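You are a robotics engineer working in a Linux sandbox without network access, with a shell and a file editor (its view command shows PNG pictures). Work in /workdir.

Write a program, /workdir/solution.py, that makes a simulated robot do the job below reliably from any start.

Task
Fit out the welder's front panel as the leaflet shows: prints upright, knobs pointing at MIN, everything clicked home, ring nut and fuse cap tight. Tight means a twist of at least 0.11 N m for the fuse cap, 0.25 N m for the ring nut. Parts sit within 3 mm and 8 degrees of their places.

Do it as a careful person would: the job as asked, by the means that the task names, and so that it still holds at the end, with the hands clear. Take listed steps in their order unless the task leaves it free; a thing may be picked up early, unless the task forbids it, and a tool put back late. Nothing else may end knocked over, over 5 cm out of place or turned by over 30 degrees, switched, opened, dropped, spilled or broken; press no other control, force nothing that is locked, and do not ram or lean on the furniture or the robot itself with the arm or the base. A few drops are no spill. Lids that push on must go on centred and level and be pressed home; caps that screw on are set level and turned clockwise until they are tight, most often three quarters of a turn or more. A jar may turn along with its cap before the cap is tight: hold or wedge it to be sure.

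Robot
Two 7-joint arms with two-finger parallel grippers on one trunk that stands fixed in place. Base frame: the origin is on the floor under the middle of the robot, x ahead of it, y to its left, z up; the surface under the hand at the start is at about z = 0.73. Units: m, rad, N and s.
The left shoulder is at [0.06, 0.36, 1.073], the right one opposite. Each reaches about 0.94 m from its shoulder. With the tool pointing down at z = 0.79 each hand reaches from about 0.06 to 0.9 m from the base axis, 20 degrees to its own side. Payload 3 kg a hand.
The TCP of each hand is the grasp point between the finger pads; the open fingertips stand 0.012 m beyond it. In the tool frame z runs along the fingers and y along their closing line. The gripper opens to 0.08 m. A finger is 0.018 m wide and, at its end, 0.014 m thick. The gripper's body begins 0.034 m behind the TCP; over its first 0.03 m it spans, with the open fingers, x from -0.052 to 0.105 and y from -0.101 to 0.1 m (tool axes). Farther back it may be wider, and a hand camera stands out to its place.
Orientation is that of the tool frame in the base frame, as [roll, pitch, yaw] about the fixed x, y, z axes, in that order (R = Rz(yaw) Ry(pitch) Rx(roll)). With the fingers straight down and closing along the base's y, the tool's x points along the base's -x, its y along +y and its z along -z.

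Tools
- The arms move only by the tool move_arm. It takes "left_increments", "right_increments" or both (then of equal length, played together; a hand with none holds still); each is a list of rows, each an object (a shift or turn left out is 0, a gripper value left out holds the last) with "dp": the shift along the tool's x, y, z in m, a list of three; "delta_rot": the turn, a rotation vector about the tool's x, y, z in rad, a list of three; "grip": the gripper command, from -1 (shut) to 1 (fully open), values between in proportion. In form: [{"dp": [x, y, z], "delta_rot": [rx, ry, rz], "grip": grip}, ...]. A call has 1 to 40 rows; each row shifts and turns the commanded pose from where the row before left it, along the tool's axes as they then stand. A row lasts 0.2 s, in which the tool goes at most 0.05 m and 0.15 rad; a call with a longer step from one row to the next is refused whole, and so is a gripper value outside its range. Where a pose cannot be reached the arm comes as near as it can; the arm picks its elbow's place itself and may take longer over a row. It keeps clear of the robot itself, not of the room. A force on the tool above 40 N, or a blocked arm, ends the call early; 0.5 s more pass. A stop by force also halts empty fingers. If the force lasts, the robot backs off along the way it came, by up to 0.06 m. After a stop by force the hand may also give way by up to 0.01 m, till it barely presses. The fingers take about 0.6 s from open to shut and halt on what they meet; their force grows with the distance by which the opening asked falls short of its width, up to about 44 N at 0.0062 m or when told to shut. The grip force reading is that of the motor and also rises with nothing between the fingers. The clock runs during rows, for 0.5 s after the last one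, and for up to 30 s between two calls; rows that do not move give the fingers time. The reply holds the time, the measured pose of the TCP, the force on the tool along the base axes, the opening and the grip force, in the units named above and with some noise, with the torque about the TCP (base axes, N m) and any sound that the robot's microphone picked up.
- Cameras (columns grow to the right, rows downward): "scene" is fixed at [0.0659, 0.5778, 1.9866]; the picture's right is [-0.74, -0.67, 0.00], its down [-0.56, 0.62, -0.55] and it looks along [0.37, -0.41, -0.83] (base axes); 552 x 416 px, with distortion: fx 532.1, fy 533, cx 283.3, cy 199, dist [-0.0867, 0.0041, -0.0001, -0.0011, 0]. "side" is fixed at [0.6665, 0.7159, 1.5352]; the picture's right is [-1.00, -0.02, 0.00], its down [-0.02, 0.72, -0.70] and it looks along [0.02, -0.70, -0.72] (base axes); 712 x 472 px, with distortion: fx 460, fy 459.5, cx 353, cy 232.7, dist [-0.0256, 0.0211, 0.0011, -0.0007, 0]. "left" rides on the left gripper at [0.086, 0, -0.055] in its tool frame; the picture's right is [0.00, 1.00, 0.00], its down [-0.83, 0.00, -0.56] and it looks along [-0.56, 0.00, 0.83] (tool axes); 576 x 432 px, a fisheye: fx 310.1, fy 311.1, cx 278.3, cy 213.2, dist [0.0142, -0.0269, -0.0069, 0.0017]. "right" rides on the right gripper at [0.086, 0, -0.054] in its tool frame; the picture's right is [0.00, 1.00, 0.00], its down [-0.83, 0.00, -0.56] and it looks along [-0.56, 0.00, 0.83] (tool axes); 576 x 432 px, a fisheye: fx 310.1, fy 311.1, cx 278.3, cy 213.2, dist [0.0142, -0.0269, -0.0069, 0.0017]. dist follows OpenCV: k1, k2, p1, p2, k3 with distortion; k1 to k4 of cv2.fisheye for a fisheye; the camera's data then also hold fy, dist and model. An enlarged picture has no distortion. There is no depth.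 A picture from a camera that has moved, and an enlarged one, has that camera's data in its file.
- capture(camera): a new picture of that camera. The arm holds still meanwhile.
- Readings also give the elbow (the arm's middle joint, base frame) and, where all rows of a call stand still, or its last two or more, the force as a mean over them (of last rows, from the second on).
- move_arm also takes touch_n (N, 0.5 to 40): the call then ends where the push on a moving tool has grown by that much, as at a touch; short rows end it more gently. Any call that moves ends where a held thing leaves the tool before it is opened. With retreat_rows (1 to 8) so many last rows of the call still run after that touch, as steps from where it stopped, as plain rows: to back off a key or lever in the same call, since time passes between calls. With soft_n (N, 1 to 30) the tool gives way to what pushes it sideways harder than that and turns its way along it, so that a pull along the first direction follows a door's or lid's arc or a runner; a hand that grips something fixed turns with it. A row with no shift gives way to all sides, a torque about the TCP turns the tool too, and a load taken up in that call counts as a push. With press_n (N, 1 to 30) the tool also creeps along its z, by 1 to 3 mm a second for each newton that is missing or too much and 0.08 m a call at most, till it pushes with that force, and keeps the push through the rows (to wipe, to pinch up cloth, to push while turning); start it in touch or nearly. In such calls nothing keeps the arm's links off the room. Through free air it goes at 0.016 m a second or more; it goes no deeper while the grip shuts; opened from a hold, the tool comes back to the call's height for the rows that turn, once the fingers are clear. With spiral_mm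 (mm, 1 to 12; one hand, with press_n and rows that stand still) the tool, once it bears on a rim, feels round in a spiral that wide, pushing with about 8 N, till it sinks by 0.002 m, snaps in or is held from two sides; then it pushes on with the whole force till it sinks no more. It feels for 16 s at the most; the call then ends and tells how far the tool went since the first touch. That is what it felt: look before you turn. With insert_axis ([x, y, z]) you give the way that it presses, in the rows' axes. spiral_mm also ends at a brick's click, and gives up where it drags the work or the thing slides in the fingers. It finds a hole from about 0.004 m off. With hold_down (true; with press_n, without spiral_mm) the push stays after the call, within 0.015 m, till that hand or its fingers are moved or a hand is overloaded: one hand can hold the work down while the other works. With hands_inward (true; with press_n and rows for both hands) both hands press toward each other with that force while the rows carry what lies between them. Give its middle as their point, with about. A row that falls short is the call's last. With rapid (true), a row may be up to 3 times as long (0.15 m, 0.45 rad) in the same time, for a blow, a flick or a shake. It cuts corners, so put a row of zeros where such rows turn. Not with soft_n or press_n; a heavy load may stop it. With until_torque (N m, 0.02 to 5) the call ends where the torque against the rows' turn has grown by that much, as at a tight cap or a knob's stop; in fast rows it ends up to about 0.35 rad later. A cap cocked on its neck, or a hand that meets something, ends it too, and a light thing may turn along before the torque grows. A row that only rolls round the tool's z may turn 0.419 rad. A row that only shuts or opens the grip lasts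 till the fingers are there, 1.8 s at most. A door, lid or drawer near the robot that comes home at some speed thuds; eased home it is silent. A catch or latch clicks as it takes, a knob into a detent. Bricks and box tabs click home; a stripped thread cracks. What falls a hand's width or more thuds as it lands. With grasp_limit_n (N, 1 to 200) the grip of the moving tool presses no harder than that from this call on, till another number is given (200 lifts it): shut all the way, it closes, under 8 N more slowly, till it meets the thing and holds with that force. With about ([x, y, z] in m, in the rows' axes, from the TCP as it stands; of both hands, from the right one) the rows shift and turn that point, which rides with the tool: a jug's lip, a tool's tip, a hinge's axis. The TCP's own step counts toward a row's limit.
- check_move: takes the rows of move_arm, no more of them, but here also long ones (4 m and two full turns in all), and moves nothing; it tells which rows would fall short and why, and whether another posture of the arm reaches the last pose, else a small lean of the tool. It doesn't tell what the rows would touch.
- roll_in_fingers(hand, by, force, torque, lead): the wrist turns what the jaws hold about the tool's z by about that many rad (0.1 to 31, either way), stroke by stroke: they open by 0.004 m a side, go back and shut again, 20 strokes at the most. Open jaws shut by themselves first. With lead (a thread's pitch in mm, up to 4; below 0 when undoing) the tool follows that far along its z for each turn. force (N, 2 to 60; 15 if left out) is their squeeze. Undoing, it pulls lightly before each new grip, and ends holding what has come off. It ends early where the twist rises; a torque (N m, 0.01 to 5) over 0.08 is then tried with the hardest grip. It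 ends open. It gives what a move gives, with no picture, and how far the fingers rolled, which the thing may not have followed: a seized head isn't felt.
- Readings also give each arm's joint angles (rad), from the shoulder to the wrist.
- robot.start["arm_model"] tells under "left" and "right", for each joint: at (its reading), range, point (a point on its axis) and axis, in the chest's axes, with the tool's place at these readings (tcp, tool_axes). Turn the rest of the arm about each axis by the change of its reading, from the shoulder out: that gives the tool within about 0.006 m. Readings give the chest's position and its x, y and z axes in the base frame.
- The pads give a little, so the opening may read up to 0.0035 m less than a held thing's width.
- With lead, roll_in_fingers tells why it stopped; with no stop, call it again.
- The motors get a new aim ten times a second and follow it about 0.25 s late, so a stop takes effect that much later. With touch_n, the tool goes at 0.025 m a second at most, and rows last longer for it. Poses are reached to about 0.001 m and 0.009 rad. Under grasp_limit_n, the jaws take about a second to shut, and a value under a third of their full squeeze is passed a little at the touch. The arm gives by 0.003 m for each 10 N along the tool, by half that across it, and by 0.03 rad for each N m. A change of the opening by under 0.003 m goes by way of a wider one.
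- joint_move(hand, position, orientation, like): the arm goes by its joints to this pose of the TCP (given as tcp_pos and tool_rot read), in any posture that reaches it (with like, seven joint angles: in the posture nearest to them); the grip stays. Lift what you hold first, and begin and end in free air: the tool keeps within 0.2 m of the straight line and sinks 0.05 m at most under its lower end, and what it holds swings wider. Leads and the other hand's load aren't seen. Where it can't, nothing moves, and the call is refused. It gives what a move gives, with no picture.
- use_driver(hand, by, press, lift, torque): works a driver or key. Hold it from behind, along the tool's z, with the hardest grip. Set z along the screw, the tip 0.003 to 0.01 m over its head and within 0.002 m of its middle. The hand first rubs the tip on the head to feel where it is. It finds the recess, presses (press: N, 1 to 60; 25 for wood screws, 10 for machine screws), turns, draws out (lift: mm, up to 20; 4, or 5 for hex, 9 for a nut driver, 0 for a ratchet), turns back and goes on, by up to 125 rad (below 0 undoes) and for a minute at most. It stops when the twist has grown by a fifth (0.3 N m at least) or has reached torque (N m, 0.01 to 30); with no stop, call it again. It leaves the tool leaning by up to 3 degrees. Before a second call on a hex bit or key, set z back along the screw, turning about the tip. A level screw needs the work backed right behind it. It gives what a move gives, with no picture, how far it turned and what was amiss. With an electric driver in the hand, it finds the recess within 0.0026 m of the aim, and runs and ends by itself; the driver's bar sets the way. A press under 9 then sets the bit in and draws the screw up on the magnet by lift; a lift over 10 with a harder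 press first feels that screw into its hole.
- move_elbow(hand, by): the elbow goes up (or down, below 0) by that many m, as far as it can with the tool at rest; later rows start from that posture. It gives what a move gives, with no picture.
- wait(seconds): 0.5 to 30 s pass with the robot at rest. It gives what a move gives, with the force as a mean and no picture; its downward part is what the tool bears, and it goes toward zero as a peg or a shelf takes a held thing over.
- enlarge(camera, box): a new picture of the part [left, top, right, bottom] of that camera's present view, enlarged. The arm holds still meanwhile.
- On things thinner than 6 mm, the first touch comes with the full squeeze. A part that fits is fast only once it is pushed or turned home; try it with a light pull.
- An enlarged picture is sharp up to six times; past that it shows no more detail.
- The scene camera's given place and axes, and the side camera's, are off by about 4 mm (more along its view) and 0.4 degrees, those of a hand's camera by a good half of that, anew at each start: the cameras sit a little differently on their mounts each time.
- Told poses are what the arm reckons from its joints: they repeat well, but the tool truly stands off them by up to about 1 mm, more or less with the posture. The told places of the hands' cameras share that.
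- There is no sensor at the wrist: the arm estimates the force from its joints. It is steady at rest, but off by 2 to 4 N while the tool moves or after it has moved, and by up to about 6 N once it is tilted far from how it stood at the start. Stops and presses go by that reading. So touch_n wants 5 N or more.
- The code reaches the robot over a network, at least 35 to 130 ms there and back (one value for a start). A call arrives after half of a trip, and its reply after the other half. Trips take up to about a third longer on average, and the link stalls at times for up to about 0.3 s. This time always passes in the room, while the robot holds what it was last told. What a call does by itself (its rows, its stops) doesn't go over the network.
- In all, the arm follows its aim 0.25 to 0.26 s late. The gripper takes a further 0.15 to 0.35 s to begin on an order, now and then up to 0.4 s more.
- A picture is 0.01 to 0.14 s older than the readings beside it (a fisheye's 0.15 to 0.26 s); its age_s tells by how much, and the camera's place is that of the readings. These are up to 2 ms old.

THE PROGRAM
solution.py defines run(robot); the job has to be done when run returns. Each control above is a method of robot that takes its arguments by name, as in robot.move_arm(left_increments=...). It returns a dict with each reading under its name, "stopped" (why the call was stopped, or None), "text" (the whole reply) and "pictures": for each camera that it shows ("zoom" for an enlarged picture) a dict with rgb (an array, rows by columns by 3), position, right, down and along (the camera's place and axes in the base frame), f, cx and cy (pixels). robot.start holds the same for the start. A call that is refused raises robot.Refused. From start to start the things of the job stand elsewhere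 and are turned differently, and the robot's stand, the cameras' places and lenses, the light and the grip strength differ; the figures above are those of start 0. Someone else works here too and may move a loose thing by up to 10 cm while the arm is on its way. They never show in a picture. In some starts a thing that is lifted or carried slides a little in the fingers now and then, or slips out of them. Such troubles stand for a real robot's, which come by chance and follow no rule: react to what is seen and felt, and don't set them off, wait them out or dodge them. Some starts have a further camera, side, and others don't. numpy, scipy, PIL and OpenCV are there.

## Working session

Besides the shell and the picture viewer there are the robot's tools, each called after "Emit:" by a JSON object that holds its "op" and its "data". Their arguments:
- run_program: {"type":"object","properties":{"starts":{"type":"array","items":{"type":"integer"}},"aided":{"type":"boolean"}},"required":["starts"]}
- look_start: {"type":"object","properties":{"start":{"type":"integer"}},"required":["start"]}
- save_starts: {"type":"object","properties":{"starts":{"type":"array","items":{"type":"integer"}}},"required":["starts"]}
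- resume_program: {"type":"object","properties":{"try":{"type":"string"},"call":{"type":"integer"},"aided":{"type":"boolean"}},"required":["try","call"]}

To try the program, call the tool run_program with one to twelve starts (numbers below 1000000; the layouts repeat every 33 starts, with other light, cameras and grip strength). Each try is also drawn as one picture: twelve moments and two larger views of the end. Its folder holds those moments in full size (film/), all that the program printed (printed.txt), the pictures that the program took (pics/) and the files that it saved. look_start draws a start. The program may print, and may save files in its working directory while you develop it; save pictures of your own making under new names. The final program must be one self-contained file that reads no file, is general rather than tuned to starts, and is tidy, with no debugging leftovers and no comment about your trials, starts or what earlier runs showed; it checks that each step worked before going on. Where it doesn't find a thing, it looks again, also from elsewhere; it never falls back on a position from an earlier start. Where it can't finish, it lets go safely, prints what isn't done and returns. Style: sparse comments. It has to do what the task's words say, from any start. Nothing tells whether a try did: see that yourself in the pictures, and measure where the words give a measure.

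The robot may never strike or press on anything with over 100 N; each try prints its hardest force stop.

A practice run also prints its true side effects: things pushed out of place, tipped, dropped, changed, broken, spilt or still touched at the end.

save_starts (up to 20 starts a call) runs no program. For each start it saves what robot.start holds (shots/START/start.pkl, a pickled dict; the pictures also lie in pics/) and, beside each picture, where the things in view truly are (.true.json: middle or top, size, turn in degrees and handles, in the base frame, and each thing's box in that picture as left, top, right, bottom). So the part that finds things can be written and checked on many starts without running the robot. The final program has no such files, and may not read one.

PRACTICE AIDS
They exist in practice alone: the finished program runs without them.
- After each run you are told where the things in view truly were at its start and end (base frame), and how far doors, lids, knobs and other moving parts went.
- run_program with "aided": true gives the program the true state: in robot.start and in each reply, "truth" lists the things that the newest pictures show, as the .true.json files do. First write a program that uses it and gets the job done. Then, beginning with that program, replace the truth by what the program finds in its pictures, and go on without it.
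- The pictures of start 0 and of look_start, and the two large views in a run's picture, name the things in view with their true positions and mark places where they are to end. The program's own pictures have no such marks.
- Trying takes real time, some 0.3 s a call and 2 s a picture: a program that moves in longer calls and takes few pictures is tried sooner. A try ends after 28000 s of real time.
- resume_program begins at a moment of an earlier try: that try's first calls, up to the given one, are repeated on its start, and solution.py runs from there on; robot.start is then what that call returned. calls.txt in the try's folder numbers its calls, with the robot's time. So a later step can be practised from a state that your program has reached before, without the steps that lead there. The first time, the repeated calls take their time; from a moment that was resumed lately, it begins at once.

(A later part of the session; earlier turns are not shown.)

```bash
cd /workdir; cat src/e_find.py
```

```text
# ---------------------------------------------------------------- finding the parts

LOOK_MARGIN = 0.022


def standing_out(views, bench, region):
    """For each cell, how surely something stands there on the mat, a board or the panel."""
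    rim = grown(bench.jig, 3 * MM) & (grown(~bench.panel, 8 * MM))
    cells = np.argwhere(region & bench.inside & ~grown(bench.foreign, 6 * MM) & ~rim)
    where = tuple(cells.T)
    on_panel = bench.panel[where].astype(int)
    sure = np.zeros(BENCH.shape, np.float32)
    levels = np.array([9, 17, 25]) * MM
    total, weights = np.zeros((3, len(cells))), np.full((3, len(cells)), 0.1)
    for view in views:
        mat = likeness(view.tones, MAT, 0.12)
        board = likeness(view.tones, BOARD, 0.06) * (view.tones[..., 0] > -0.3)
        panel = np.maximum(likeness(view.tones, PANEL_FACE, 0.2), likeness(view.tones, (0, *NEUTRAL), 0.2))
        odd = 1 - np.minimum(2 * np.dstack([np.maximum(mat, board), panel]), 1)
        for i, level in enumerate(levels):
            points = BENCH.at(cells, level)
            points[:, 2] += bench.floor[where]
            rays = view.position - points
            steep = rays[:, 2] / np.linalg.norm(rays, axis=1)
            near = np.flatnonzero(steep > 0.65)
            columns, rows = np.round(view.project(points[near])).astype(int).T
            inside = (columns >= 0) & (columns < odd.shape[1]) & (rows >= 0) & (rows < odd.shape[0])
            near, rows, columns = near[inside], rows[inside], columns[inside]
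            weight = steep[near] ** 4 * view.valid[rows, columns] * bench.in_sight(points[near], view.position)
            total[i, near] += weight * odd[rows, columns, on_panel[near]]
            weights[i, near] += weight
    sure[where] = (total / weights).max(0)
    return sure


def sites_of(sure):
    """The middles of the things that stand out, the largest first."""
    solid_cells = opened(ndimage.binary_fill_holes(sure > 0.62), 6 * MM)
    depth = cv2.GaussianBlur(cv2.distanceTransform(np.uint8(solid_cells), cv2.DIST_L2, 5), (0, 0), 1)
    peaks = np.argwhere((depth == cv2.dilate(depth, disc_kernel(18 * MM))) & (depth > 1.0))
    sites = []
    for cell in sorted(peaks, key=lambda c: -depth[tuple(c)]):
        if all(np.linalg.norm(cell - other) > 1.2 * depth[tuple(other)] + 4 for other in sites):
            sites.append(cell)
    return [BENCH.at(cell, 0)[:2] for cell in sites[:45]]


def best_views(views, point, bench, count):
    """Views that show the point well, from different sides."""
    ring = point + disc(0.03, 0, 8)
    worth = {}
    for view in views:
        ray = view.position - point
        shown = (view.resample(view.valid, ring[None])[1][0] & bench.in_sight(ring, view.position)).mean()
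        if shown > 0.3:
            worth[view] = shown * ray[2] ** 2 / np.linalg.norm(ray) ** 4
    chosen = []
    while worth and len(chosen) < count:
        chosen.append(max(worth, key=worth.get))
        del worth[chosen[-1]]
    return chosen


def is_pocket(views, xy):
    """Whether the dark patch there has one outline on a board's top from all sides."""
    points = Grid((xy[0] - 0.032, xy[0] + 0.032), (xy[1] - 0.032, xy[1] + 0.032), MM).points(BOARD_Z)
    blobs = []
    for view in views:
        level, seen = view.resample(view.tones[..., 0], points)
        labels, _ = ndimage.label((level < 0.15) & seen)
        middle = labels[24:40, 24:40]
        blobs.append(labels == np.bincount(middle[middle > 0], minlength=2)[1:].argmax() + 1)
    common = np.all(blobs, 0).sum()
    return len(views) > 2 and 0.5 * np.any(blobs, 0).sum() < common < 1800


class Guess:
    """A part in a pose, and how well some views bear that out."""

    def __init__(self, part, shape, pose, patches=None):
        self.part, self.shape, self.pose, self.views = part, shape, pose, None
        self.middle = apply(pose, shape.middle)
        self.score, self.agreement, self.colour = 400, 0.6, 0.6
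        if patches:
            self.score, self.agreement = total_score(patches, shape, pose), agreement(patches, shape, pose)
            score, area = np.mean([patch.colour_score(shape, pose) for patch in patches], 0)
            self.colour = (score + 4) / (area + 12)
        self.coloured = shape.colour not in ("black", "grey", "steel") and self.colour > 0.5
        self.worth = max(self.score, 1) * max(self.agreement, 0.01) * max(self.colour, 0.01)
        self.worth *= (1.5 if tilt_of(pose) < 5 * DEG else 1) * (8 if part.shape is FUSE else 1)

    def overlaps(self, other):
        return np.linalg.norm((self.middle - other.middle)[:2]) < 0.42 * (self.shape.radius + other.shape.radius)


def shows_colour(patches, shape, span=0.022):
    """Whether there is any of the shape's most telling material near the patches' middle."""
    half, span = patches[0].half, round(span / patches[0].cell)
    middle = slice(half - span, half + span)
    return max(np.maximum(p.evidence(shape.colour)[middle, middle], 0).sum() for p in patches) > 15


def upright_guesses(part, patches, xy, bench, fine=(1.5 * MM,), span=10 * MM):
    guesses = []
    around = bench.height(xy + disc(0.02, 0, 8)[:, :2])
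    for floor in (TABLE_Z, BOARD_Z, PANEL_Z):
        if np.abs(around - floor).min() > 8 * MM:
            continue
        for shape in {part.shape, part.head} if floor == BOARD_Z else [part.shape]:
            pose = best_spin(patches, shape, search(patches, shape, xy, floor, False, span)[0])
            if agreement(patches, shape, pose) > 0.1:
                pose = refine(patches, shape, pose, freedoms_of(shape, pose, True), fine)
                guesses.append(Guess(part, shape, pose, patches))
    return guesses


def lying_guesses(part, patches, xy, bench, tries=1, fine=(2 * MM,), span=10 * MM):
    shape, floor = part.shape, float(np.percentile(bench.height(xy + disc(0.012, 0, 7)[:, :2]), 30))
    starts = []
    for pose in search(patches, shape, xy, floor, True, span):
        if len(starts) < tries and all(np.trace(pose[:3, :3].T @ other[:3, :3]) < 2.5 for other in starts):
            starts.append(pose)
    return [free_guess(part, patches, pose, fine) for pose in starts]


def free_guess(part, patches, pose, fine):
    shape = part.shape

    def sunk(trial):
        return 3 * (max(TABLE_Z - apply(trial, shape.hull)[:, 2].min(), 0) / MM) ** 2

    for step in fine:
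        pose = best_spin(patches, shape, pose)
        pose = refine(patches, shape, pose, freedoms_of(shape, pose, False), [step], sunk)
    return Guess(part, shape, pose, patches)


def share_out(guesses):
    """One guess for each part, no two in one place, that explain the most together."""
    places = []
    for guess in sorted((g for g in guesses if g.agreement > 0.15), key=lambda g: -g.worth):
        place = next((place for first, place in places if guess.overlaps(first)), None)
        if place is None:
            places.append((guess, place := {}))
        place.setdefault(guess.part, guess)
    parts = list(dict.fromkeys(part for _, place in places for part in place))
    gains = [[math.log1p(place[part].worth / 5) if part in place else 0 for _, place in places] for part in parts]
    pairs = zip(*linear_sum_assignment(np.reshape(gains, (len(parts), len(places))), maximize=True))
    return {parts[i]: places[j][1][parts[i]] for i, j in pairs if parts[i] in places[j][1]}


def guess_places(parts, views, bench, region):
    """Guesses where the parts are, from wide views."""
    sites, guesses = [], []
    for xy in sites_of(standing_out(views, bench, region)):
        point = np.r_[xy, bench.height(xy) + 14 * MM]
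        best = best_views(views, point, bench, 4)
        if best:
            patches = [Patch(view, frame(point), 0.055, 1.25 * MM, bench) for view in best]
            pocket = bench.height(xy, bench.boards) and is_pocket(best, xy)
            guesses += [guess for part in parts if shows_colour(patches, part.shape)
                        for guess in upright_guesses(part, patches, xy, bench) if guess.coloured or not pocket]
            sites += [] if pocket else [(xy, patches)]
    sure = [guess for guess in share_out(guesses).values() if guess.agreement > 0.4 and guess.colour > 0.5]
    sites = [site for site in sites
             if not any(g.coloured and np.linalg.norm(g.middle[:2] - site[0]) < g.shape.radius for g in sure)]
    for part in [part for part in parts if part not in [guess.part for guess in sure]]:
        for coloured in (True, False):
            found = [guess for xy, patches in sites if shows_colour(patches, part.shape) == coloured
                     for guess in lying_guesses(part, patches, xy, bench)]
            guesses += found
            if any(guess.agreement > 0.5 and guess.coloured for guess in found):
                break
    return guesses


def fine_patches(part, views, point, bench):
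    cell = 0.25 * MM if part.shape is FUSE else 0.45 * MM
    return [Patch(view, frame(point), part.shape.radius + LOOK_MARGIN, cell, bench) for view in views]


def fuse_guesses(part, views, middle, bench):
    """The likeliest places of a fuse that stands in a hole of the board round middle."""
    patches = [Patch(view, frame(raised(frame(middle), 6 * MM)[:3, 3]), 0.135, 0.4 * MM) for view in views]
    span = patches[0].half - 40
    pose = resting(part.head, np.eye(3), middle[:2], BOARD_Z)
    scores = sum(patch.scores_around(part.head, pose, span) for patch in patches)
    guesses = []
    for _ in range(6):
        row, column = np.unravel_index(scores.argmax(), scores.shape)
        scores[max(row - 40, 0):row + 40, max(column - 40, 0):column + 40] = -np.inf
        place = shifted(pose, np.array([column - span, row - span, 0]) * patches[0].cell)
        if bench.height(place[:3, 3], bench.boards):
            guesses.append(upright_guess(part, part.head, fine_patches(part, views, apply(place, part.head.middle), bench), place))
    return guesses


def close_guesses(parts, views, xy, bench, hints):
    """The best pose near xy for each of the parts, from enlarged views."""
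    plane = frame(np.r_[xy, np.median(bench.height(xy + disc(0.012, 0, 7)[:, :2])) + 14 * MM])
    guesses, clear = [], False
    for lying in (False, True):
        for part in parts:
            reach = part.shape.radius + LOOK_MARGIN
            coarse = [Patch(view, plane, reach + 0.01, 0.4 * MM if part.shape is FUSE else MM, bench) for view in views]
            fine = fine_patches(part, views, plane[:3, 3], bench)
            if lying:
                rough = lying_guesses(part, coarse, xy, bench, 3)
                rough += [free_guess(part, coarse, pose, [2 * MM]) for pose in hints.get(part, [])]
                found = [free_guess(part, fine, max(rough, key=lambda g: g.score).pose, (1.5 * MM, 0.6 * MM))]
            else:
                found = [upright_guess(part, g.shape, fine, g.pose) for g in upright_guesses(part, coarse, xy, bench)]
                found = [leaning_instead(guess, fine, bench) for guess in found]
            for guess in found:
                guess.worth *= 3
                clear |= guess.agreement > 0.55 and guess.colour > 0.55 and (guess.coloured or len(parts) == 1)
            guesses += found
        if clear:
            break
    return guesses


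def upright_guess(part, shape, patches, pose):
    pose = best_spin(patches, shape, pose)
    return Guess(part, shape, refine(patches, shape, pose, freedoms_of(shape, pose, True), [0.7 * MM]), patches)


def leaning_instead(guess, patches, bench):
    """The guess, or a better one in which the part leans on an edge next to it."""
    under = bench.height(apply(guess.pose, guess.shape.hull * (1.25, 1.25, 1)))
    if guess.shape is not guess.part.shape or np.ptp(under) < 3 * MM and guess.agreement > 0.55:
        return guess
    leaning = free_guess(guess.part, patches, guess.pose, (2 * MM, 0.7 * MM))
    return leaning if tilt_of(leaning.pose) > 6 * DEG and leaning.score > 1.04 * guess.score else guess
```

```bash
cd /workdir; cat src/f_plan.py
```

```text
# ---------------------------------------------------------------- room and reach

def box_surface(x, y, z, step):
    axes = [np.linspace(low, high, math.ceil((high - low) / step) + 1) for low, high in (x, y, z)]
    points = np.stack(np.meshgrid(*axes, indexing="ij"), -1)
    outer = np.ones(points.shape[:3], bool)
    outer[1:-1, 1:-1, 1:-1] = False
    return points[outer] * MM


# Boxes in the tool frame (mm); a finger's y counts from its pad.
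FINGER_BOXES = [((-9, 9), (0, 14), (3, 12)), ((-9.5, 9.5), (0, 17), (-7, -2)), ((-10, 10), (3, 23), (-17, -12)),
                ((-11, 11), (3, 28), (-30, -22))]
BODY_BOXES = [((-31, 31), (-101, 101), (-100, -34)), ((-52, 115), (-18, 18), (-85, -45)),
              ((-50, 50), (-50, 50), (-260, -100))]
FINGER = np.vstack([box_surface(*box, 5) for box in FINGER_BOXES])
BODY = np.vstack([box_surface(*box, step) for box, step in zip(BODY_BOXES, (17, 17, 34))])
HAND_CORNERS = np.vstack([corners(*box) for box in FINGER_BOXES + BODY_BOXES]) * MM
WRIST_BALL = np.vstack([disc(0.14, 0, 12), disc(0.11, -0.045, 10), disc(0.05, -0.068, 5)])
PAD = corners((-9, 9), (0,), (-7, 12)) * MM
# From tight to roomy: the fingers' gap beside the part, the margins round fingers and body, and the cost.
FITS = [(2 * MM, 0, 0, 10), (2 * MM, 0, 5 * MM, 4), (3.5 * MM, 2 * MM, 8 * MM, 1), (6 * MM, 6 * MM, 14 * MM, 0)]
THREAD_SLACK = -7 * DEG


def wrists(name, poses):
    """Where the wrist is for these tool poses, and how far its last joint is off the middle of its range."""
    along = poses[:, :3, 2]
    away = poses[:, :3, 3] - 0.207 * along - SHOULDER[name]
    radial = away - along * (away * along).sum(-1, keepdims=True)
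    radial /= np.linalg.norm(radial, axis=-1, keepdims=True)
    roll = np.arctan2(-(radial * poses[:, :3, 1]).sum(-1), -(radial * poses[:, :3, 0]).sum(-1))
    return SHOULDER[name] + away - 0.088 * radial, wrap(roll + SIDE[name] * 45 * DEG)


def strain(name, poses):
    """How awkward each tool pose is for the arm; infinite out of reach."""
    wrist, roll = wrists(name, poses)
    spare = 0.714 - np.linalg.norm(wrist - SHOULDER[name], axis=-1)
    outward = (poses[:, :3, 3] - SHOULDER[name]) * (1, 1, 0)
    outward /= np.linalg.norm(outward, axis=-1, keepdims=True)
    inward = np.maximum(-(poses[:, :3, 2] * outward).sum(-1), 0)
    sideways = np.cross(outward, poses[:, :3, 2])[:, 2]
    cost = (roll / (140 * DEG)) ** 6 + np.clip(1 - spare / 0.02, 0, 1) ** 2 + 3 * inward ** 2 + 1.5 * sideways ** 2
    return np.where((spare > 0) & (np.abs(roll) < 155 * DEG), cost, np.inf)


class Room:
    """Where a hand fits, among the bench's things and the given parts."""

    def __init__(self, bench, parts):
        self.bench, tops = bench, np.zeros(BENCH.shape, np.float32)
        bodies = [apply(part.pose, body) for part in parts if part.pose is not None for body in part.shape.bodies]
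        for body in sorted(bodies, key=lambda body: body[:, 2].max()):
            BENCH.fill(tops, body, body[:, 2].max())
        self.heights, self.widened = np.maximum(bench.floor, tops), {}

    def over(self, points, margin):
        """The least height of each set of points over what is under them or within the margin."""
        if margin not in self.widened:
            self.widened[margin] = cv2.dilate(self.heights, disc_kernel(2 * margin))
        return (points[..., 2] - self.bench.height(points, self.widened[margin])).min(-1)

    def clearance(self, name, poses, openings, margin, berth):
        axes, places = poses[:, :3, :3].transpose(0, 2, 1), poses[:, None, :3, 3]
        aside = axes[:, None, 1] * np.reshape(openings, (-1, 1, 1)) / 2
        fingers = np.concatenate([FINGER @ axes + aside, FINGER * (1, -1, 1) @ axes - aside], 1) + places
        return np.min([self.over(fingers, margin), self.over(BODY @ axes + places, berth) - berth / 2,
                       self.over(wrists(name, poses)[0][:, None] + WRIST_BALL, berth + 0.01) - berth / 2], 0)

    def fit(self, name, poses, widths, lift):
        """For each tool pose its cost (infinite where it will not do) and the opening there is room for."""
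        effort, widths = strain(name, poses), np.broadcast_to(widths, len(poses))
        costs, openings = np.full(len(poses), np.inf), np.zeros(len(poses))
        left = np.flatnonzero(np.isfinite(effort))
        for gap, margin, berth, cost in FITS:
            if len(left):
                left = left[self.clearance(name, poses[left], widths[left] + 2 * gap, margin, berth) > lift]
                costs[left], openings[left] = effort[left] + cost, widths[left] + 2 * gap
        return costs, openings

    def free_spots(self, count):
        """Clear places on the mat that both hands reach easily."""
        points = BENCH.points(TABLE_Z)
        bare = np.uint8((self.heights < TABLE_Z + 2 * MM) & self.bench.inside)
        worth = np.minimum(cv2.distanceTransform(bare, cv2.DIST_L2, 5) * BENCH.cell, 0.09)
        worth -= 0.15 * np.linalg.norm(points[..., :2] - (0.45, 0), axis=-1) + (points[..., 0] < 0.37)
        spots = []
        for _ in range(count):
            spots.append(points[np.unravel_index(worth.argmax(), worth.shape)][:2])
            worth[np.linalg.norm(points[..., :2] - spots[-1], axis=-1) < 0.07] = -2
        return spots


# ---------------------------------------------------------------- holds

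class Plan:
    """One arm takes a part with a hold (the tool's pose in the part's frame) and sets it down at goal."""

    def __init__(self, cost, hand, hold, width, opening, goal=None, release=None, final=False):
        self.cost, self.hand, self.hold, self.width, self.opening = cost, hand, hold, width, opening
        self.grip, self.goal, self.release, self.final = hold, goal, release, final


def azimuths(shape):
    return np.arange(0, 360, 90 if shape.square else 10) * DEG


def width_profile(shape, azimuth):
    """Heights along the shape, and its width at each between fingers that come from that side."""
    levels = np.arange(0.25 * MM, shape.hull[:, 2].max(), 0.5 * MM)
    widths = np.zeros(len(levels))
    for body in shape.bodies:
        inside = (levels > body[:, 2].min()) & (levels < body[:, 2].max())
        widths[inside] = np.maximum(widths[inside], np.ptp(body @ yawed(azimuth)[:, 1]))
    return levels, widths


def mounting_plans(part, room, panels):
    """Ways to take an upright part straight to its place."""
    holds, widths, pitches = [], [], []
    for azimuth in azimuths(part.shape):
        width = np.interp(part.tip + 2 * MM, *width_profile(part.shape, azimuth))
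        for pitch in [0] if part.thread else range(-50, 51, 10):
            rotation = yawed(azimuth) @ turn([0, pitch * DEG, 0]) @ DOWN
            holds.append(frame((0, 0, part.tip - (PAD @ rotation[2]).min()), rotation))
            widths.append(width)
            pitches.append(pitch)
    holds, widths, pitches = np.array(holds), np.array(widths), np.array(pitches)
    plans = []
    for hand in HANDS:
        places = part.target(panels[hand]) @ holds
        if part.thread:
            places = places @ frame(rotation=yawed(THREAD_SLACK))
        taking, openings = room.fit(hand, part.pose @ holds, widths, 0.2 * MM)
        setting, releases = room.fit(hand, places, widths, 0.2 * MM)
        for i in np.flatnonzero(np.isfinite(taking)):
            j = i if part.shape.turned else np.where(pitches == pitches[i], setting, np.inf).argmin()
            if np.isfinite(setting[j]) and pitches[j] == pitches[i]:
                cost = taking[i] + setting[j] + (pitches[i] / 18) ** 2 + widths[i] / 0.1
                plans.append(Plan(cost, hand, holds[i], widths[i], openings[i], places[j] @ inverse(holds[i]),
                                  releases[j], True))
    return plans


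def side_grips(shape, azimuth):
    """Holds from that side across the shape's axis, in a frame turned that way: pose, width and cost."""
    levels, widths = width_profile(shape, azimuth)
    hull = shape.hull @ yawed(azimuth)
    for pitch in np.arange(-180, 180, 5 if shape.square else 10) * DEG:
        rotation = turn([0, pitch, 0]) @ DOWN
        extent = corners((-9, 9), (0,), (-20, 12)) @ rotation[2] * MM
        for aside, height in itertools.product(np.arange(-8, 9, 4) * MM, np.arange(-0.008, levels[-1] + 0.01, 0.002)):
            x, z = np.outer(rotation[2, ::2], levels - height) - aside * rotation[0, ::2, None]
            passed = (levels > height + extent.min() - 1.5 * MM) & (levels < height + extent.max() + 1.5 * MM)
            width = widths[passed].max(initial=0)
            held = (np.abs(x) < 7 * MM) & (np.abs(z - 2 * MM) < 8 * MM) & (widths > width - 0.8 * MM)
            if held.sum() >= 5 and ((hull - (aside, 0, height)) @ rotation[:, 2]).min() > -30 * MM:
                off_pad = np.hypot(x[held].mean(), z[held].mean() - 3 * MM) / (7 * MM)
                yield frame((aside, 0, height), rotation), width, 12 / held.sum() + off_pad ** 2


def end_grips(shape):
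    height = shape.hull[:, 2].max()
    for flip, back in itertools.product((1, -1), (0, 3, 6)):
        rotation = np.array([(0, 0, 1), (flip, 0, 0), (0, flip, 0)], float)
        yield frame((-back * MM, 0, height / 2), rotation), height, 3 + (back / 6) ** 2


def ways_down(shape, azimuth, standing):
    """Tilts (about the y of a frame turned by azimuth) from which the shape settles upright, or else on
    its side; each with its cost."""
    hull = shape.hull @ yawed(azimuth)
    if standing:
        tipping = math.atan2(hull[hull[:, 2] < 0.1 * MM, 0].max(), 1.25 * shape.middle[2])
        return [(tilt, 3 * (tilt / tipping) ** 2 + abs(tilt)) for tilt in np.arange(-35, 36, 5) * DEG
                if abs(tilt) < 0.6 * tipping]
    tilts = np.arange(70, 111) * DEG
    rest = tilts[((shape.middle - hull) @ [np.sin(tilts), 0 * tilts, np.cos(tilts)]).max(0).argmin()]
    return [(side * (rest + off), 12 + 8 * abs(off)) for side in (-1, 1) for off in np.arange(-10, 16, 5) * DEG]


def best_tilt(shape, azimuth, hold, ways):
    """The cheapest of the ways down that keeps the hand off the table, and its cost."""
    tilts, costs = np.array(ways).T
    ups = np.array([np.sin(tilts), 0 * tilts, np.cos(tilts)])
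    spare = (apply(hold, HAND_CORNERS) @ ups).min(0) - (shape.hull @ yawed(azimuth) @ ups).min(0)
    lean = np.arccos(np.clip(-hold[:3, 2] @ ups, -1, 1))
    costs = np.where(spare > 2 * MM, costs + (lean / (45 * DEG)) ** 2 + np.clip(1 - spare / (6 * MM), 0, 1), np.inf)
    return tilts[costs.argmin()], costs.min()


@functools.cache
def carrying_holds(shape, standing):
    """Holds in which the shape can be set down: poses, widths, costs and its rotations when down."""
    holds = []
    for azimuth in azimuths(shape):
        if shape.square or not azimuth:
            ways = ways_down(shape, azimuth, standing)
            grips = [*side_grips(shape, azimuth), *([] if standing else end_grips(shape))]
            grips = [(*grip, *best_tilt(shape, azimuth, grip[0], ways)) for grip in grips]
        turned = frame(rotation=yawed(azimuth))
        holds += [(turned @ pose, width, cost + extra, turn([0, -tilt, 0]) @ yawed(-azimuth))
                  for pose, width, cost, tilt, extra in grips if extra < np.inf]
    return [np.array(column) for column in zip(*holds)]


def set_down(plan, shape, rotation, room, spots):
    """Completes the plan with a place on the mat; returns whether there is one."""
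    goals = np.array([resting(shape, yawed(yaw * DEG) @ rotation, spot, TABLE_Z)
                      for spot in spots for yaw in range(0, 360, 15)])
    costs, releases = room.fit(plan.hand, goals @ plan.hold, np.ptp(shape.hull @ plan.hold[:3, 1]), MM)
    # A part on its side is easiest to take again if its top points at the robot.
    costs += np.repeat(np.arange(len(spots)), 24) * 0.5 + (goals[:, 0, 2] + 1) * (rotation[2, 2] < 0.7)
    best = costs.argmin()
    plan.goal, plan.release, plan.cost = goals[best], releases[best], plan.cost + costs[best]
    return np.isfinite(costs[best])


def loose_grips(shape, holds, costs):
    """Variants of the holds of a flat-sided part: off its middle, or askew so that it turns in the fingers.

    Returns which hold each comes from, that hold as it will be, the tool's pose on the part, and costs."""
    along = np.cross(holds[:, :3, 1], (0, 0, 1))
    lengths = np.ptp(along @ shape.hull.T, axis=1)
    variants = []
    for slide, skew in itertools.product(np.arange(-3, 4) / 3, np.arange(-30, 31, 10) * DEG):
        slid = holds.copy()
        slid[:, :3, 3] += along * slide * (lengths[:, None] / 2 - 9 * MM)
        askew = slid.copy()
        askew[:, :3, :3] = yawed(skew) @ slid[:, :3, :3]
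        variants.append((np.arange(len(holds)), slid, askew, costs + 2 * slide ** 2 + (skew / (13 * DEG)) ** 2))
    return [np.concatenate(column) for column in zip(*variants)]


def staging_plans(part, room, standing, loosely=False, count=5):
    """Ways to bring a part to a free place on the mat, upright or else on its side."""
    holds, widths, costs, rotations = carrying_holds(part.shape, standing)
    heights = part.pose[2, :3] @ holds[:, :3, :3]
    costs = costs + (np.arccos(np.clip(-heights[:, 2], -1, 1)) / (45 * DEG)) ** 2 + (heights[:, 1] / 0.2) ** 2
    usable = (heights[:, 2] < -0.49) & (np.abs(heights[:, 1]) < 0.45)
    holds, widths, costs, rotations = (column[usable] for column in (holds, widths, costs, rotations))
    source, grips = np.arange(len(holds)), holds
    if loosely and len(holds):
        source, holds, grips, costs = loose_grips(part.shape, holds, costs)
    poses, spots, plans = part.pose @ grips, room.free_spots(2), []
    for hand in HANDS:
        rough = costs + strain(hand, poses)
        order, found = rough.argsort()[:np.isfinite(rough).sum()], []
        for chunk in np.split(order, range(250, len(order), 250))[:120 * bool(len(order))]:
            if len(found) > count and min(found)[0] < rough[chunk[0]] + 1:
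                break
            spans = 2 * np.abs(((part.shape.hull - grips[chunk, None, :3, 3]) * grips[chunk, None, :3, 1]).sum(-1)).max(1)
            taking, openings = room.fit(hand, poses[chunk], np.minimum(spans, 0.068), 1.5 * MM)
            found += [entry for entry in zip(costs[chunk] + taking, chunk, openings) if entry[0] < np.inf]
        taken = []
        for cost, i, opening in sorted(found):
            if len(taken) < count and all(np.trace(grips[i][:3, :3].T @ other) < 2.93 for other in taken):
                taken.append(grips[i][:3, :3])
                plan = Plan(cost + 2, hand, holds[i], widths[source[i]], opening)
                plan.grip = grips[i]
                plans += [plan] if set_down(plan, part.shape, rotations[source[i]], room, spots) else []
    return plans


def plans_for(part, room, panels):
    """Ways to bring the part to its place, or nearer to that, the best first."""
    def best():
        return min((plan.cost for plan in plans), default=np.inf)

    plans = mounting_plans(part, room, panels) if tilt_of(part.pose) < 0.01 else []
    if best() > 3.5 and part.shape is not FUSE:
        plans += staging_plans(part, room, True)
    if best() > 9 and part.shape.square:
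        plans += staging_plans(part, room, True, loosely=True)
    if best() > 14 and tilt_of(part.pose) > 40 * DEG:
        plans += staging_plans(part, room, False)
    return sorted(plans, key=lambda plan: plan.cost)
```

```bash
cd /workdir; cat src/g_job.py
```

```text
# ---------------------------------------------------------------- the job

TRAVEL_Z = 0.865
HOVER = 0.045


def at_least(pose, z):
    return raised(pose, max(0, z - pose[2, 3]))


def way_up(pose):
    """The steepest way out for fingers that stand beside a part."""
    way = np.array([0, 0, 1]) - pose[2, 1] * pose[:3, 1]
    return way / np.linalg.norm(way)


class Job:
    def __init__(self, robot):
        self.robot = robot
        self.arms = {name: Arm(robot, name) for name in HANDS}
        self.parts = leaflet_steps()
        self.guesses, self.bench, self.panel, self.panels = [], None, None, None

    def room(self, without=None):
        return Room(self.bench, [part for part in self.parts if part is not without])

    # ------------------------------------------------------------ moving

    def park(self, arm):
        rest = frame((0.33, SIDE[arm.name] * 0.36, 1.05), DOWN)
        if arm.near(rest, 0.02, 0.2):
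            return
        if self.bench is None:
            arm.move(at_least(arm.pose, 1.02), rest)
        else:
            self.travel(arm, rest, self.room())

    def use(self, name):
        """That arm, with the other one out of its way."""
        self.park(self.arms[HANDS[1 - HANDS.index(name)]])
        return self.arms[name]

    @staticmethod
    def route(name, start, goal, room):
        """Poses that lead up, across and down to the goal, as clear of everything as can be."""
        def drawn_back(pose):
            return shifted(pose, [min(0, 0.56 - pose[0, 3]), 0, 0])

        best = (np.inf, None)
        for height, detour in itertools.product((TRAVEL_Z, 0.93, 1.03), (False, True)):
            up, over = at_least(start, height), at_least(goal, height)
            way = [up, drawn_back(up), drawn_back(over), over] if detour else [up, over]
            path = np.array(path_through(name, way, 0.02))
            fault = np.maximum(0.03 - room.clearance(name, path, 0.06, 0.014, 0.014), 0).sum()
            fault += 0.05 * np.isinf(strain(name, path)).sum()
            if fault < best[0] - 0.002:
                best = fault, way
            if not fault:
                break
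        return [*best[1], goal]

    def travel(self, arm, goal, room, **options):
        return arm.move(*self.route(arm.name, arm.pose, goal, room), **options)

    def reachable(self, arm, stops, room):
        """Asks the robot whether the arm can follow the routes through the stops."""
        way = [arm.pose]
        for stop in stops:
            way += self.route(arm.name, way[-1], stop, room)
        path = path_through(arm.name, way, 0.5, 0.6)
        try:
            reply = self.robot.check_move(**{arm.name + "_increments": Arm.rows(path)})
        except self.robot.Refused:
            return True
        log('check', arm.name, reply['text'][:230]) if 'fall short' in reply['text'] else None #DEV
        return "fall short" not in reply["text"]

    # ------------------------------------------------------------ looking

    def wide_view(self, arm):
        return View(self.robot.capture(camera=arm.name)["pictures"][arm.name], arm)

    def zoom(self, arm, point, reach):
        """An enlarged view of what lies within reach of the point."""
        lens = arm.lens
        local = apply(inverse(arm.pose @ arm.mount @ frame(arm.correction[:3], turn(arm.correction[3:]))), point)
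        middle = lens_pixels(local, lens["f"], np.array([lens["cx"], lens["cy"]]), lens["dist"])
        size = np.array(lens["rgb"].shape[1::-1])
        half = int(np.clip(lens["f"] * math.atan2(reach, np.linalg.norm(local)), 46, size[1] / 2 - 2))
        column, row = (int(c) for c in np.clip(middle, half, size - half))
        reply = self.robot.enlarge(camera=arm.name, box=[column - half, row - half, column + half, row + half])
        return View(reply["pictures"]["zoom"], arm)

    def vantages(self, arm, point, distances, count, room):
        """Tool poses from which the camera sees the point well, from different sides."""
        poses, rays, costs = [], [], []
        for heading, slant, distance in itertools.product(np.arange(-150, 181, 30) * DEG,
                                                          np.array([10, 24, 38, 50]) * DEG, distances):
            rays.append(yawed(heading) @ (math.sin(slant), 0, -math.cos(slant)))
            poses.append(arm.looking(point - distance * rays[-1], heading, slant))
            hidden = 1 - self.bench.in_sight(point + disc(0.025, -0.004, 8), point - distance * rays[-1]).mean()
            costs.append(4 * hidden + 8 * (distance - distances[0]) + 0.4 * slant ** 2)
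        poses, rays = np.array(poses), np.array(rays)
        costs = costs + 0.5 * strain(arm.name, poses)
        costs[room.clearance(arm.name, poses, 0.08, 0.014, 0.014) < 0.02] = np.inf
        chosen = []
        while len(chosen) < count and np.isfinite(costs.min()):
            chosen.append(costs.argmin())
            costs += 1.5 * np.exp(-np.square(rays - rays[chosen[-1]]).sum(-1) / 0.4)
            costs[chosen[-1]] = np.inf
        return sorted(poses[chosen], key=lambda pose: attitude(arm.name, pose)[2])

    def views_of(self, arm, point, distances, count, reach=None):
        room, views = self.room(), []
        for pose in self.vantages(arm, point, distances, count, room):
            self.travel(arm, pose, room)
            arm.rest()
            views.append(self.zoom(arm, point, reach) if reach else self.wide_view(arm))
        return views

    def sweep(self):
        """Wide views of the whole bench, lane by lane from the middle outward."""
        views = []
        for name in HANDS:
            arm, stations = self.use(name), [(0.43, 14), (0.56, 24), (0.68, 34)]
            self.park(arm)
            for lane in (0.11, 0.32, 0.53):
                if lane > 0.4:
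                    _, _, right, left = mat_extent(mat_seen(views))
                    lane = min(lane, (left if name == "left" else -right) - 0.14)
                    if lane < 0.37:
                        break
                for x, slant in stations:
                    arm.move(arm.looking((x, SIDE[name] * lane, 1.06), 0, slant * DEG))
                    arm.rest()
                    views.append(self.wide_view(arm))
                stations.reverse()
        return views

    def survey(self):
        """Finds the panel, the bench's fixed things and the loose parts."""
        views = self.sweep()
        panel = find_panel(views)
        if panel is None:
            raise Trouble("the panel is not to be seen")
        if self.panel is None:
            self.bench = Bench(views, panel)
            near = [view for name in HANDS[::-1]
                    for view in self.views_of(self.use(name), panel[:3, 3], (0.25, 0.32), 5, 0.14)]
            self.panel, self.panels = calibrate(near, panel)
            for view in views:
                view.place(view.arm.correction)
            log('panel', self.panel[:3, 3], lean_and_yaw(self.panel[:3, :3])[1] / DEG, 'arms', (self.panels['left'] - self.panel)[:3, 3] * 1000, [a.correction * 1000 for a in self.arms.values()]) #DEV
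        self.bench = Bench(views, self.panel)
        self.guesses = []
        self.search(views, ~self.bench.panel)

    def search(self, views, region):
        """Replaces what is known of the region by what the views show."""
        parts = [part for part in self.parts if not part.mounted]
        self.guesses = [guess for guess in self.guesses if not self.bench.height(guess.middle, region)]
        self.guesses += guess_places([part for part in parts if part.shape is not FUSE], views, self.bench, region)
        self.assign()
        log('search', ' '.join(f'{p.name[:2]}{p.name.split()[-1][0]}:' + (describe(p.guess) if p.guess else 'NONE') for p in parts)) #DEV

    def assign(self):
        chosen = share_out([guess for guess in self.guesses if not guess.part.mounted])
        for part in self.parts:
            if not part.mounted:
                part.guess = chosen.get(part)
                part.pose = part.guess and part.guess.pose

    def forget(self, point, radius):
        self.guesses = [guess for guess in self.guesses if np.linalg.norm((guess.middle - point)[:2]) > radius]

    def nearer_hand(self, point):
        return "left" if point[1] > 0 else "right"

    def inspect(self, part, hand=None):
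        """Looks closely at where the part is thought to be, and settles what is there."""
        point, doubtful = part.middle, tilt_of(part.pose) > 0.01 or not part.guess.coloured
        hints = {part: []}
        for guess in sorted(self.guesses, key=lambda guess: -guess.worth):
            if guess.overlaps(part.guess) and guess.worth > 0.15 * part.guess.worth and not guess.part.mounted:
                hints.setdefault(guess.part, []).extend([guess.pose] * (tilt_of(guess.pose) > 0.01))
        reach = max(other.shape.radius for other in hints) + LOOK_MARGIN + 0.008
        arm = self.use(hand or self.nearer_hand(point))
        views = self.views_of(arm, point, (0.21, 0.27, 0.35), 3 if doubtful else 2, reach)
        if not views:
            raise Trouble(f"there is no view of the {part.name}")
        found = close_guesses(list(hints), views, point[:2], self.bench, hints)
        self.forget(point, 0.6 * part.shape.radius)
        self.guesses += [guess for guess in found if guess.agreement > 0.3]
        for guess in found:
            guess.views = views
        self.assign()
        log('inspect', part.name, arm.name, len(views), [g.part.name + ':' + describe(g) for g in found]) #DEV

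    def look_for_fuse(self, part):
        """The fuse is too small for the wide views: the boards are searched enlarged."""
        labels, count = ndimage.label(self.bench.boards)
        for label in sorted(range(1, count + 1), key=lambda label: ndimage.center_of_mass(labels == label)[1]):
            middle = BENCH.at(ndimage.center_of_mass(labels == label), BOARD_Z)
            views = self.views_of(self.use(self.nearer_hand(middle)), middle, (0.33, 0.38), 3, 0.14)
            found = fuse_guesses(part, views, middle, self.bench)
            self.guesses += found
            log('fuse', [describe(g) for g in found]) #DEV
            if any(guess.agreement > 0.4 for guess in found):
                break
        self.assign()

    def look_around(self, point):
        arm = self.use(self.nearer_hand(point))
        views = self.views_of(arm, np.r_[point[:2], TABLE_Z], (0.32, 0.38), 4)
        region = np.linalg.norm(BENCH.points(0)[..., :2] - point[:2], axis=-1) < 0.16
        for part in self.parts:
            if part.mounted:
                region &= np.linalg.norm((BENCH.points(0) - part.middle)[..., :2], axis=-1) > part.shape.radius
        self.search(views, region)

    def find(self, part):
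        """Makes sure of where the part is, searching ever wider if it is not where it was."""
        searches = [lambda: self.look_around(part.last_seen)] if part.last_seen is not None else []
        searches += [lambda: self.look_for_fuse(part)] if part.shape is FUSE else []
        searches += [self.survey] + searches
        while True:
            for _ in range(4):
                if part.guess is None or part.guess.worth < 12 and searches or part.guess.views:
                    break
                plans = plans_for(part, self.room(part), self.panels) if tilt_of(part.pose) < 0.01 else []
                first = part.last_seen is None
                part.last_seen = part.middle if first else part.last_seen
                searches[:0] = [lambda: self.look_around(part.last_seen)] * first
                self.inspect(part, plans[0].hand if plans else None)
            if part.guess is not None and part.guess.views:
                part.last_seen = part.middle
                return
            if not searches:
                raise Trouble(f"the {part.name} is not to be found")
            searches.pop(0)()

    # ------------------------------------------------------------ taking and setting down

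    def choose(self, part):
        room, refused = self.room(part), []
        for plan in plans_for(part, room, self.panels):
            stops = np.array([part.pose @ plan.grip, plan.goal @ plan.hold])
            if any(hand == plan.hand and np.abs(stops - other).max() < 0.3 for hand, other in refused):
                continue
            if self.reachable(self.use(plan.hand), stops, room):
                log('plan', part.name, plan.hand, 'final' if plan.final else 'stage', f'{plan.cost:.1f} pitch {np.arccos(-plan.hold[2, 2]) / DEG:.0f} at', plan.hold[:3, 3] * 1000, f'w {plan.width * 1000:.0f} open {plan.opening * 1000:.0f} rel {plan.release * 1000:.0f} goal', plan.goal[:3, 3], f'tilt {tilt_of(plan.goal) / DEG:.0f}') #DEV
                return plan
            refused.append((plan.hand, stops))
            if len(refused) > 7:
                break
        return None

    def last_look(self, arm, part):
        """From just above the part: it must still be there, and its pose is made more exact."""
        guess = part.guess
        view = self.zoom(arm, part.middle, part.shape.radius + LOOK_MARGIN + 0.004)
        patches = fine_patches(part, [*guess.views, view], part.middle, self.bench)
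        freedoms = freedoms_of(guess.shape, guess.pose, tilt_of(guess.pose) < 0.01)
        pose = refine(patches[-1:] * len(guess.views) + patches[:-1], guess.shape, guess.pose, freedoms, [0.7 * MM])
        alone = refine(patches[-1:], guess.shape, pose, np.eye(6)[:2], [2 * MM])
        log('last look', describe(Guess(part, guess.shape, pose, patches[-1:])), 'moved', (pose - guess.pose)[:3, 3] * 1000, 'alone', (alone - pose)[:3, 3] * 1000) #DEV
        if (agreement(patches[-1:], guess.shape, pose) < 0.4 * guess.agreement
                or np.linalg.norm((alone - guess.pose)[:3, 3]) > 3.5 * MM):
            raise Trouble(f"the {part.name} has moved")
        part.pose = pose

    def take(self, arm, part, plan):
        room = self.room(part)
        grip = part.pose @ plan.grip
        back = way_up(grip)
        self.travel(arm, shifted(grip, HOVER * back), room, opening=plan.opening)
        arm.rest()
        self.last_look(arm, part)
        grip = part.pose @ plan.grip
        arm.settle(shifted(grip, 0.7 * HOVER * back))
        if not arm.ease(grip) or not arm.settle(grip):
            log('blocked', (arm.pose - grip)[:3, 3] * 1000, arm.reply['stopped']) #DEV
            arm.move(shifted(arm.pose, HOVER * back), step=0.01)
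            raise Trouble(f"the fingers do not get to the {part.name}")
        arm.shut(15 if part.shape is FUSE else 200)
        log('grip', f'{arm.opening * 1000:.1f} of {plan.width * 1000:.1f}', arm.reply[arm.name + '_force']) #DEV
        slack = 2 * MM if plan.final else 9 * MM
        if not max(plan.width - 4.5 * MM, 2.5 * MM) < arm.opening < plan.width + slack:
            arm.open(plan.opening)
            arm.move(shifted(arm.pose, HOVER * back), step=0.01)
            raise Trouble(f"the fingers missed the {part.name}")
        self.forget(part.middle, 0.6 * part.shape.radius)
        self.guesses = [guess for guess in self.guesses if guess.part is not part or not guess.views]
        part.pose = part.guess = None
        arm.move(shifted(grip, HOVER * back), step=0.012)
        self.check_held(arm, part)

    @staticmethod
    def check_held(arm, part):
        if arm.reply["stopped"]:
            arm.rest()
        part.last_seen = arm.pose[:3, 3]
        if arm.opening < 2.5 * MM:
            raise Trouble(f"the {part.name} slipped out of the fingers")

    def carry(self, arm, part, goal):
        for _ in range(2):
            arrived = self.travel(arm, goal, self.room())
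            self.check_held(arm, part)
            if arrived:
                return
        raise Trouble(f"the {part.name} cannot be carried there")

    def let_go(self, arm, opening):
        arm.open(opening)
        arm.move(shifted(arm.pose, HOVER * way_up(arm.pose)), step=0.012)

    def put_down(self, arm, part, plan):
        down = plan.goal @ plan.hold
        self.carry(arm, part, raised(down, 0.025))
        arm.ease(raised(down, 0.3 * MM), 6)
        self.check_held(arm, part)
        pose = arm.pose @ inverse(plan.hold)
        log('put down', (arm.pose - down)[:3, 3] * 1000, arm.reply['stopped']) #DEV
        self.let_go(arm, plan.release)
        if tilt_of(pose) < 40 * DEG:
            pose = resting(part.shape, yawed(lean_and_yaw(pose[:3, :3])[1]), pose[:2, 3], TABLE_Z)
        self.guesses += [Guess(other, other.shape, pose) for other in self.parts
                         if other is part or other.twin_of(part) and not other.mounted]
        self.assign()

    # ------------------------------------------------------------ mounting

    def insert(self, arm, part, plan):
        """Feels the part into its hole; returns whether it went all the way."""
        seat = plan.goal @ plan.hold
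        above = raised(seat, part.entry - part.seat + 4 * MM)
        self.carry(arm, part, raised(above, 0.022))
        arm.settle(raised(above, 0.022))
        self.zoom(arm, apply(arm.pose @ inverse(plan.hold), part.shape.middle), part.shape.radius + 0.012) #DEV
        log('in hand', part.name, truth_in_hand(part, arm.pose @ inverse(plan.hold))) #DEV
        for spiral in (3, 6):
            if arm.ease(above):
                arm.settle(above)
            self.check_held(arm, part)
            reply = arm.send([{}] * 10, press_n=25 if part.clicks else 12, spiral_mm=spiral,
                             insert_axis=(-seat[2, :3]).tolist())
            self.check_held(arm, part)
            left = arm.pose[2, 3] - seat[2, 3]
            log('insert', (arm.pose - seat)[:3, 3] * 1000, reply.get('heard'), str(reply['stopped'])[-70:], f'{arm.opening * 1000:.1f}', reply[arm.name + '_force']) #DEV
            if "snap" in str(reply.get("heard")) or left < 2 * MM:
                return True
            arm.move(raised(arm.pose, above[2, 3] + 3 * MM - arm.pose[2, 3]), step=0.008)
        return False

    def screw(self, arm, part):
        lead, _, torque = part.thread
        for _ in range(4):
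            reply = arm.reply = self.robot.roll_in_fingers(hand=arm.name, by=12, force=30, torque=torque, lead=lead)
            log('roll', reply['fingers rolled'], reply['stopped'], reply.get('heard'), arm.pose[:3, 3]) #DEV
            if reply["stopped"]:
                return True
        return False

    def mount(self, arm, part, plan):
        if not self.insert(arm, part, plan):
            raise Trouble(f"the {part.name} does not go in")
        if part.thread:
            self.screw(arm, part)
        self.let_go(arm, max(plan.release, arm.opening + 3.5 * MM) if not part.thread else arm.opening + 3.5 * MM)
        part.pose, part.mounted = raised(plan.goal, -part.thread[1] * MM if part.thread else 0), True
        arm.rest()
        view = self.zoom(arm, part.middle, part.shape.radius + LOOK_MARGIN)
        patches = fine_patches(part, [view], apply(part.pose, part.head.middle), None)
        pose = refine(patches, part.head, best_spin(patches, part.head, part.pose), [np.eye(6)[2], np.eye(6)[5]], [1.5 * MM, 0.5 * MM])
        log('mounted', describe(Guess(part, part.head, pose, patches)), f'dz {(pose - part.pose)[2, 3] * 1000:.1f} yaw {lean_and_yaw(pose[:3, :3] @ self.panel[:3, :3].T)[1] / DEG:.1f}') #DEV
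        self.assign()

    def handle(self, part):
        """Takes the part and mounts it, or brings it to where that will be possible."""
        self.find(part)
        plan = self.choose(part)
        if plan is None:
            raise Trouble(f"there is no way to take the {part.name}")
        arm = self.use(plan.hand)
        try:
            self.take(arm, part, plan)
            (self.mount if plan.final else self.put_down)(arm, part, plan)
        except Trouble:
            if part.pose is None and arm.opening > 2.5 * MM:
                arm.move(raised(arm.pose, 0.02), step=0.01)
                if set_down(plan, part.shape, np.eye(3), self.room(), self.room().free_spots(3)):
                    self.put_down(arm, part, plan)
            elif part.guess is not None:
                part.guess.views = None
            raise

    def fit(self, part):
        for _ in range(7):
            try:
                self.handle(part)
            except Trouble as trouble:
                print(trouble)
            if part.mounted:
                return True
        return False

    def run(self):
        self.survey()
        for part in self.parts:
            if not self.fit(part):
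                print(f"not done: the {part.name}")
        for arm in self.arms.values():
            self.park(arm)


def run(robot):
    robot = Spy(robot) #DEV
    job = Job(robot)
    robot.job = job #DEV
    try: #DEV
        job.run()
    finally: #DEV
        robot.finish() #DEV
```

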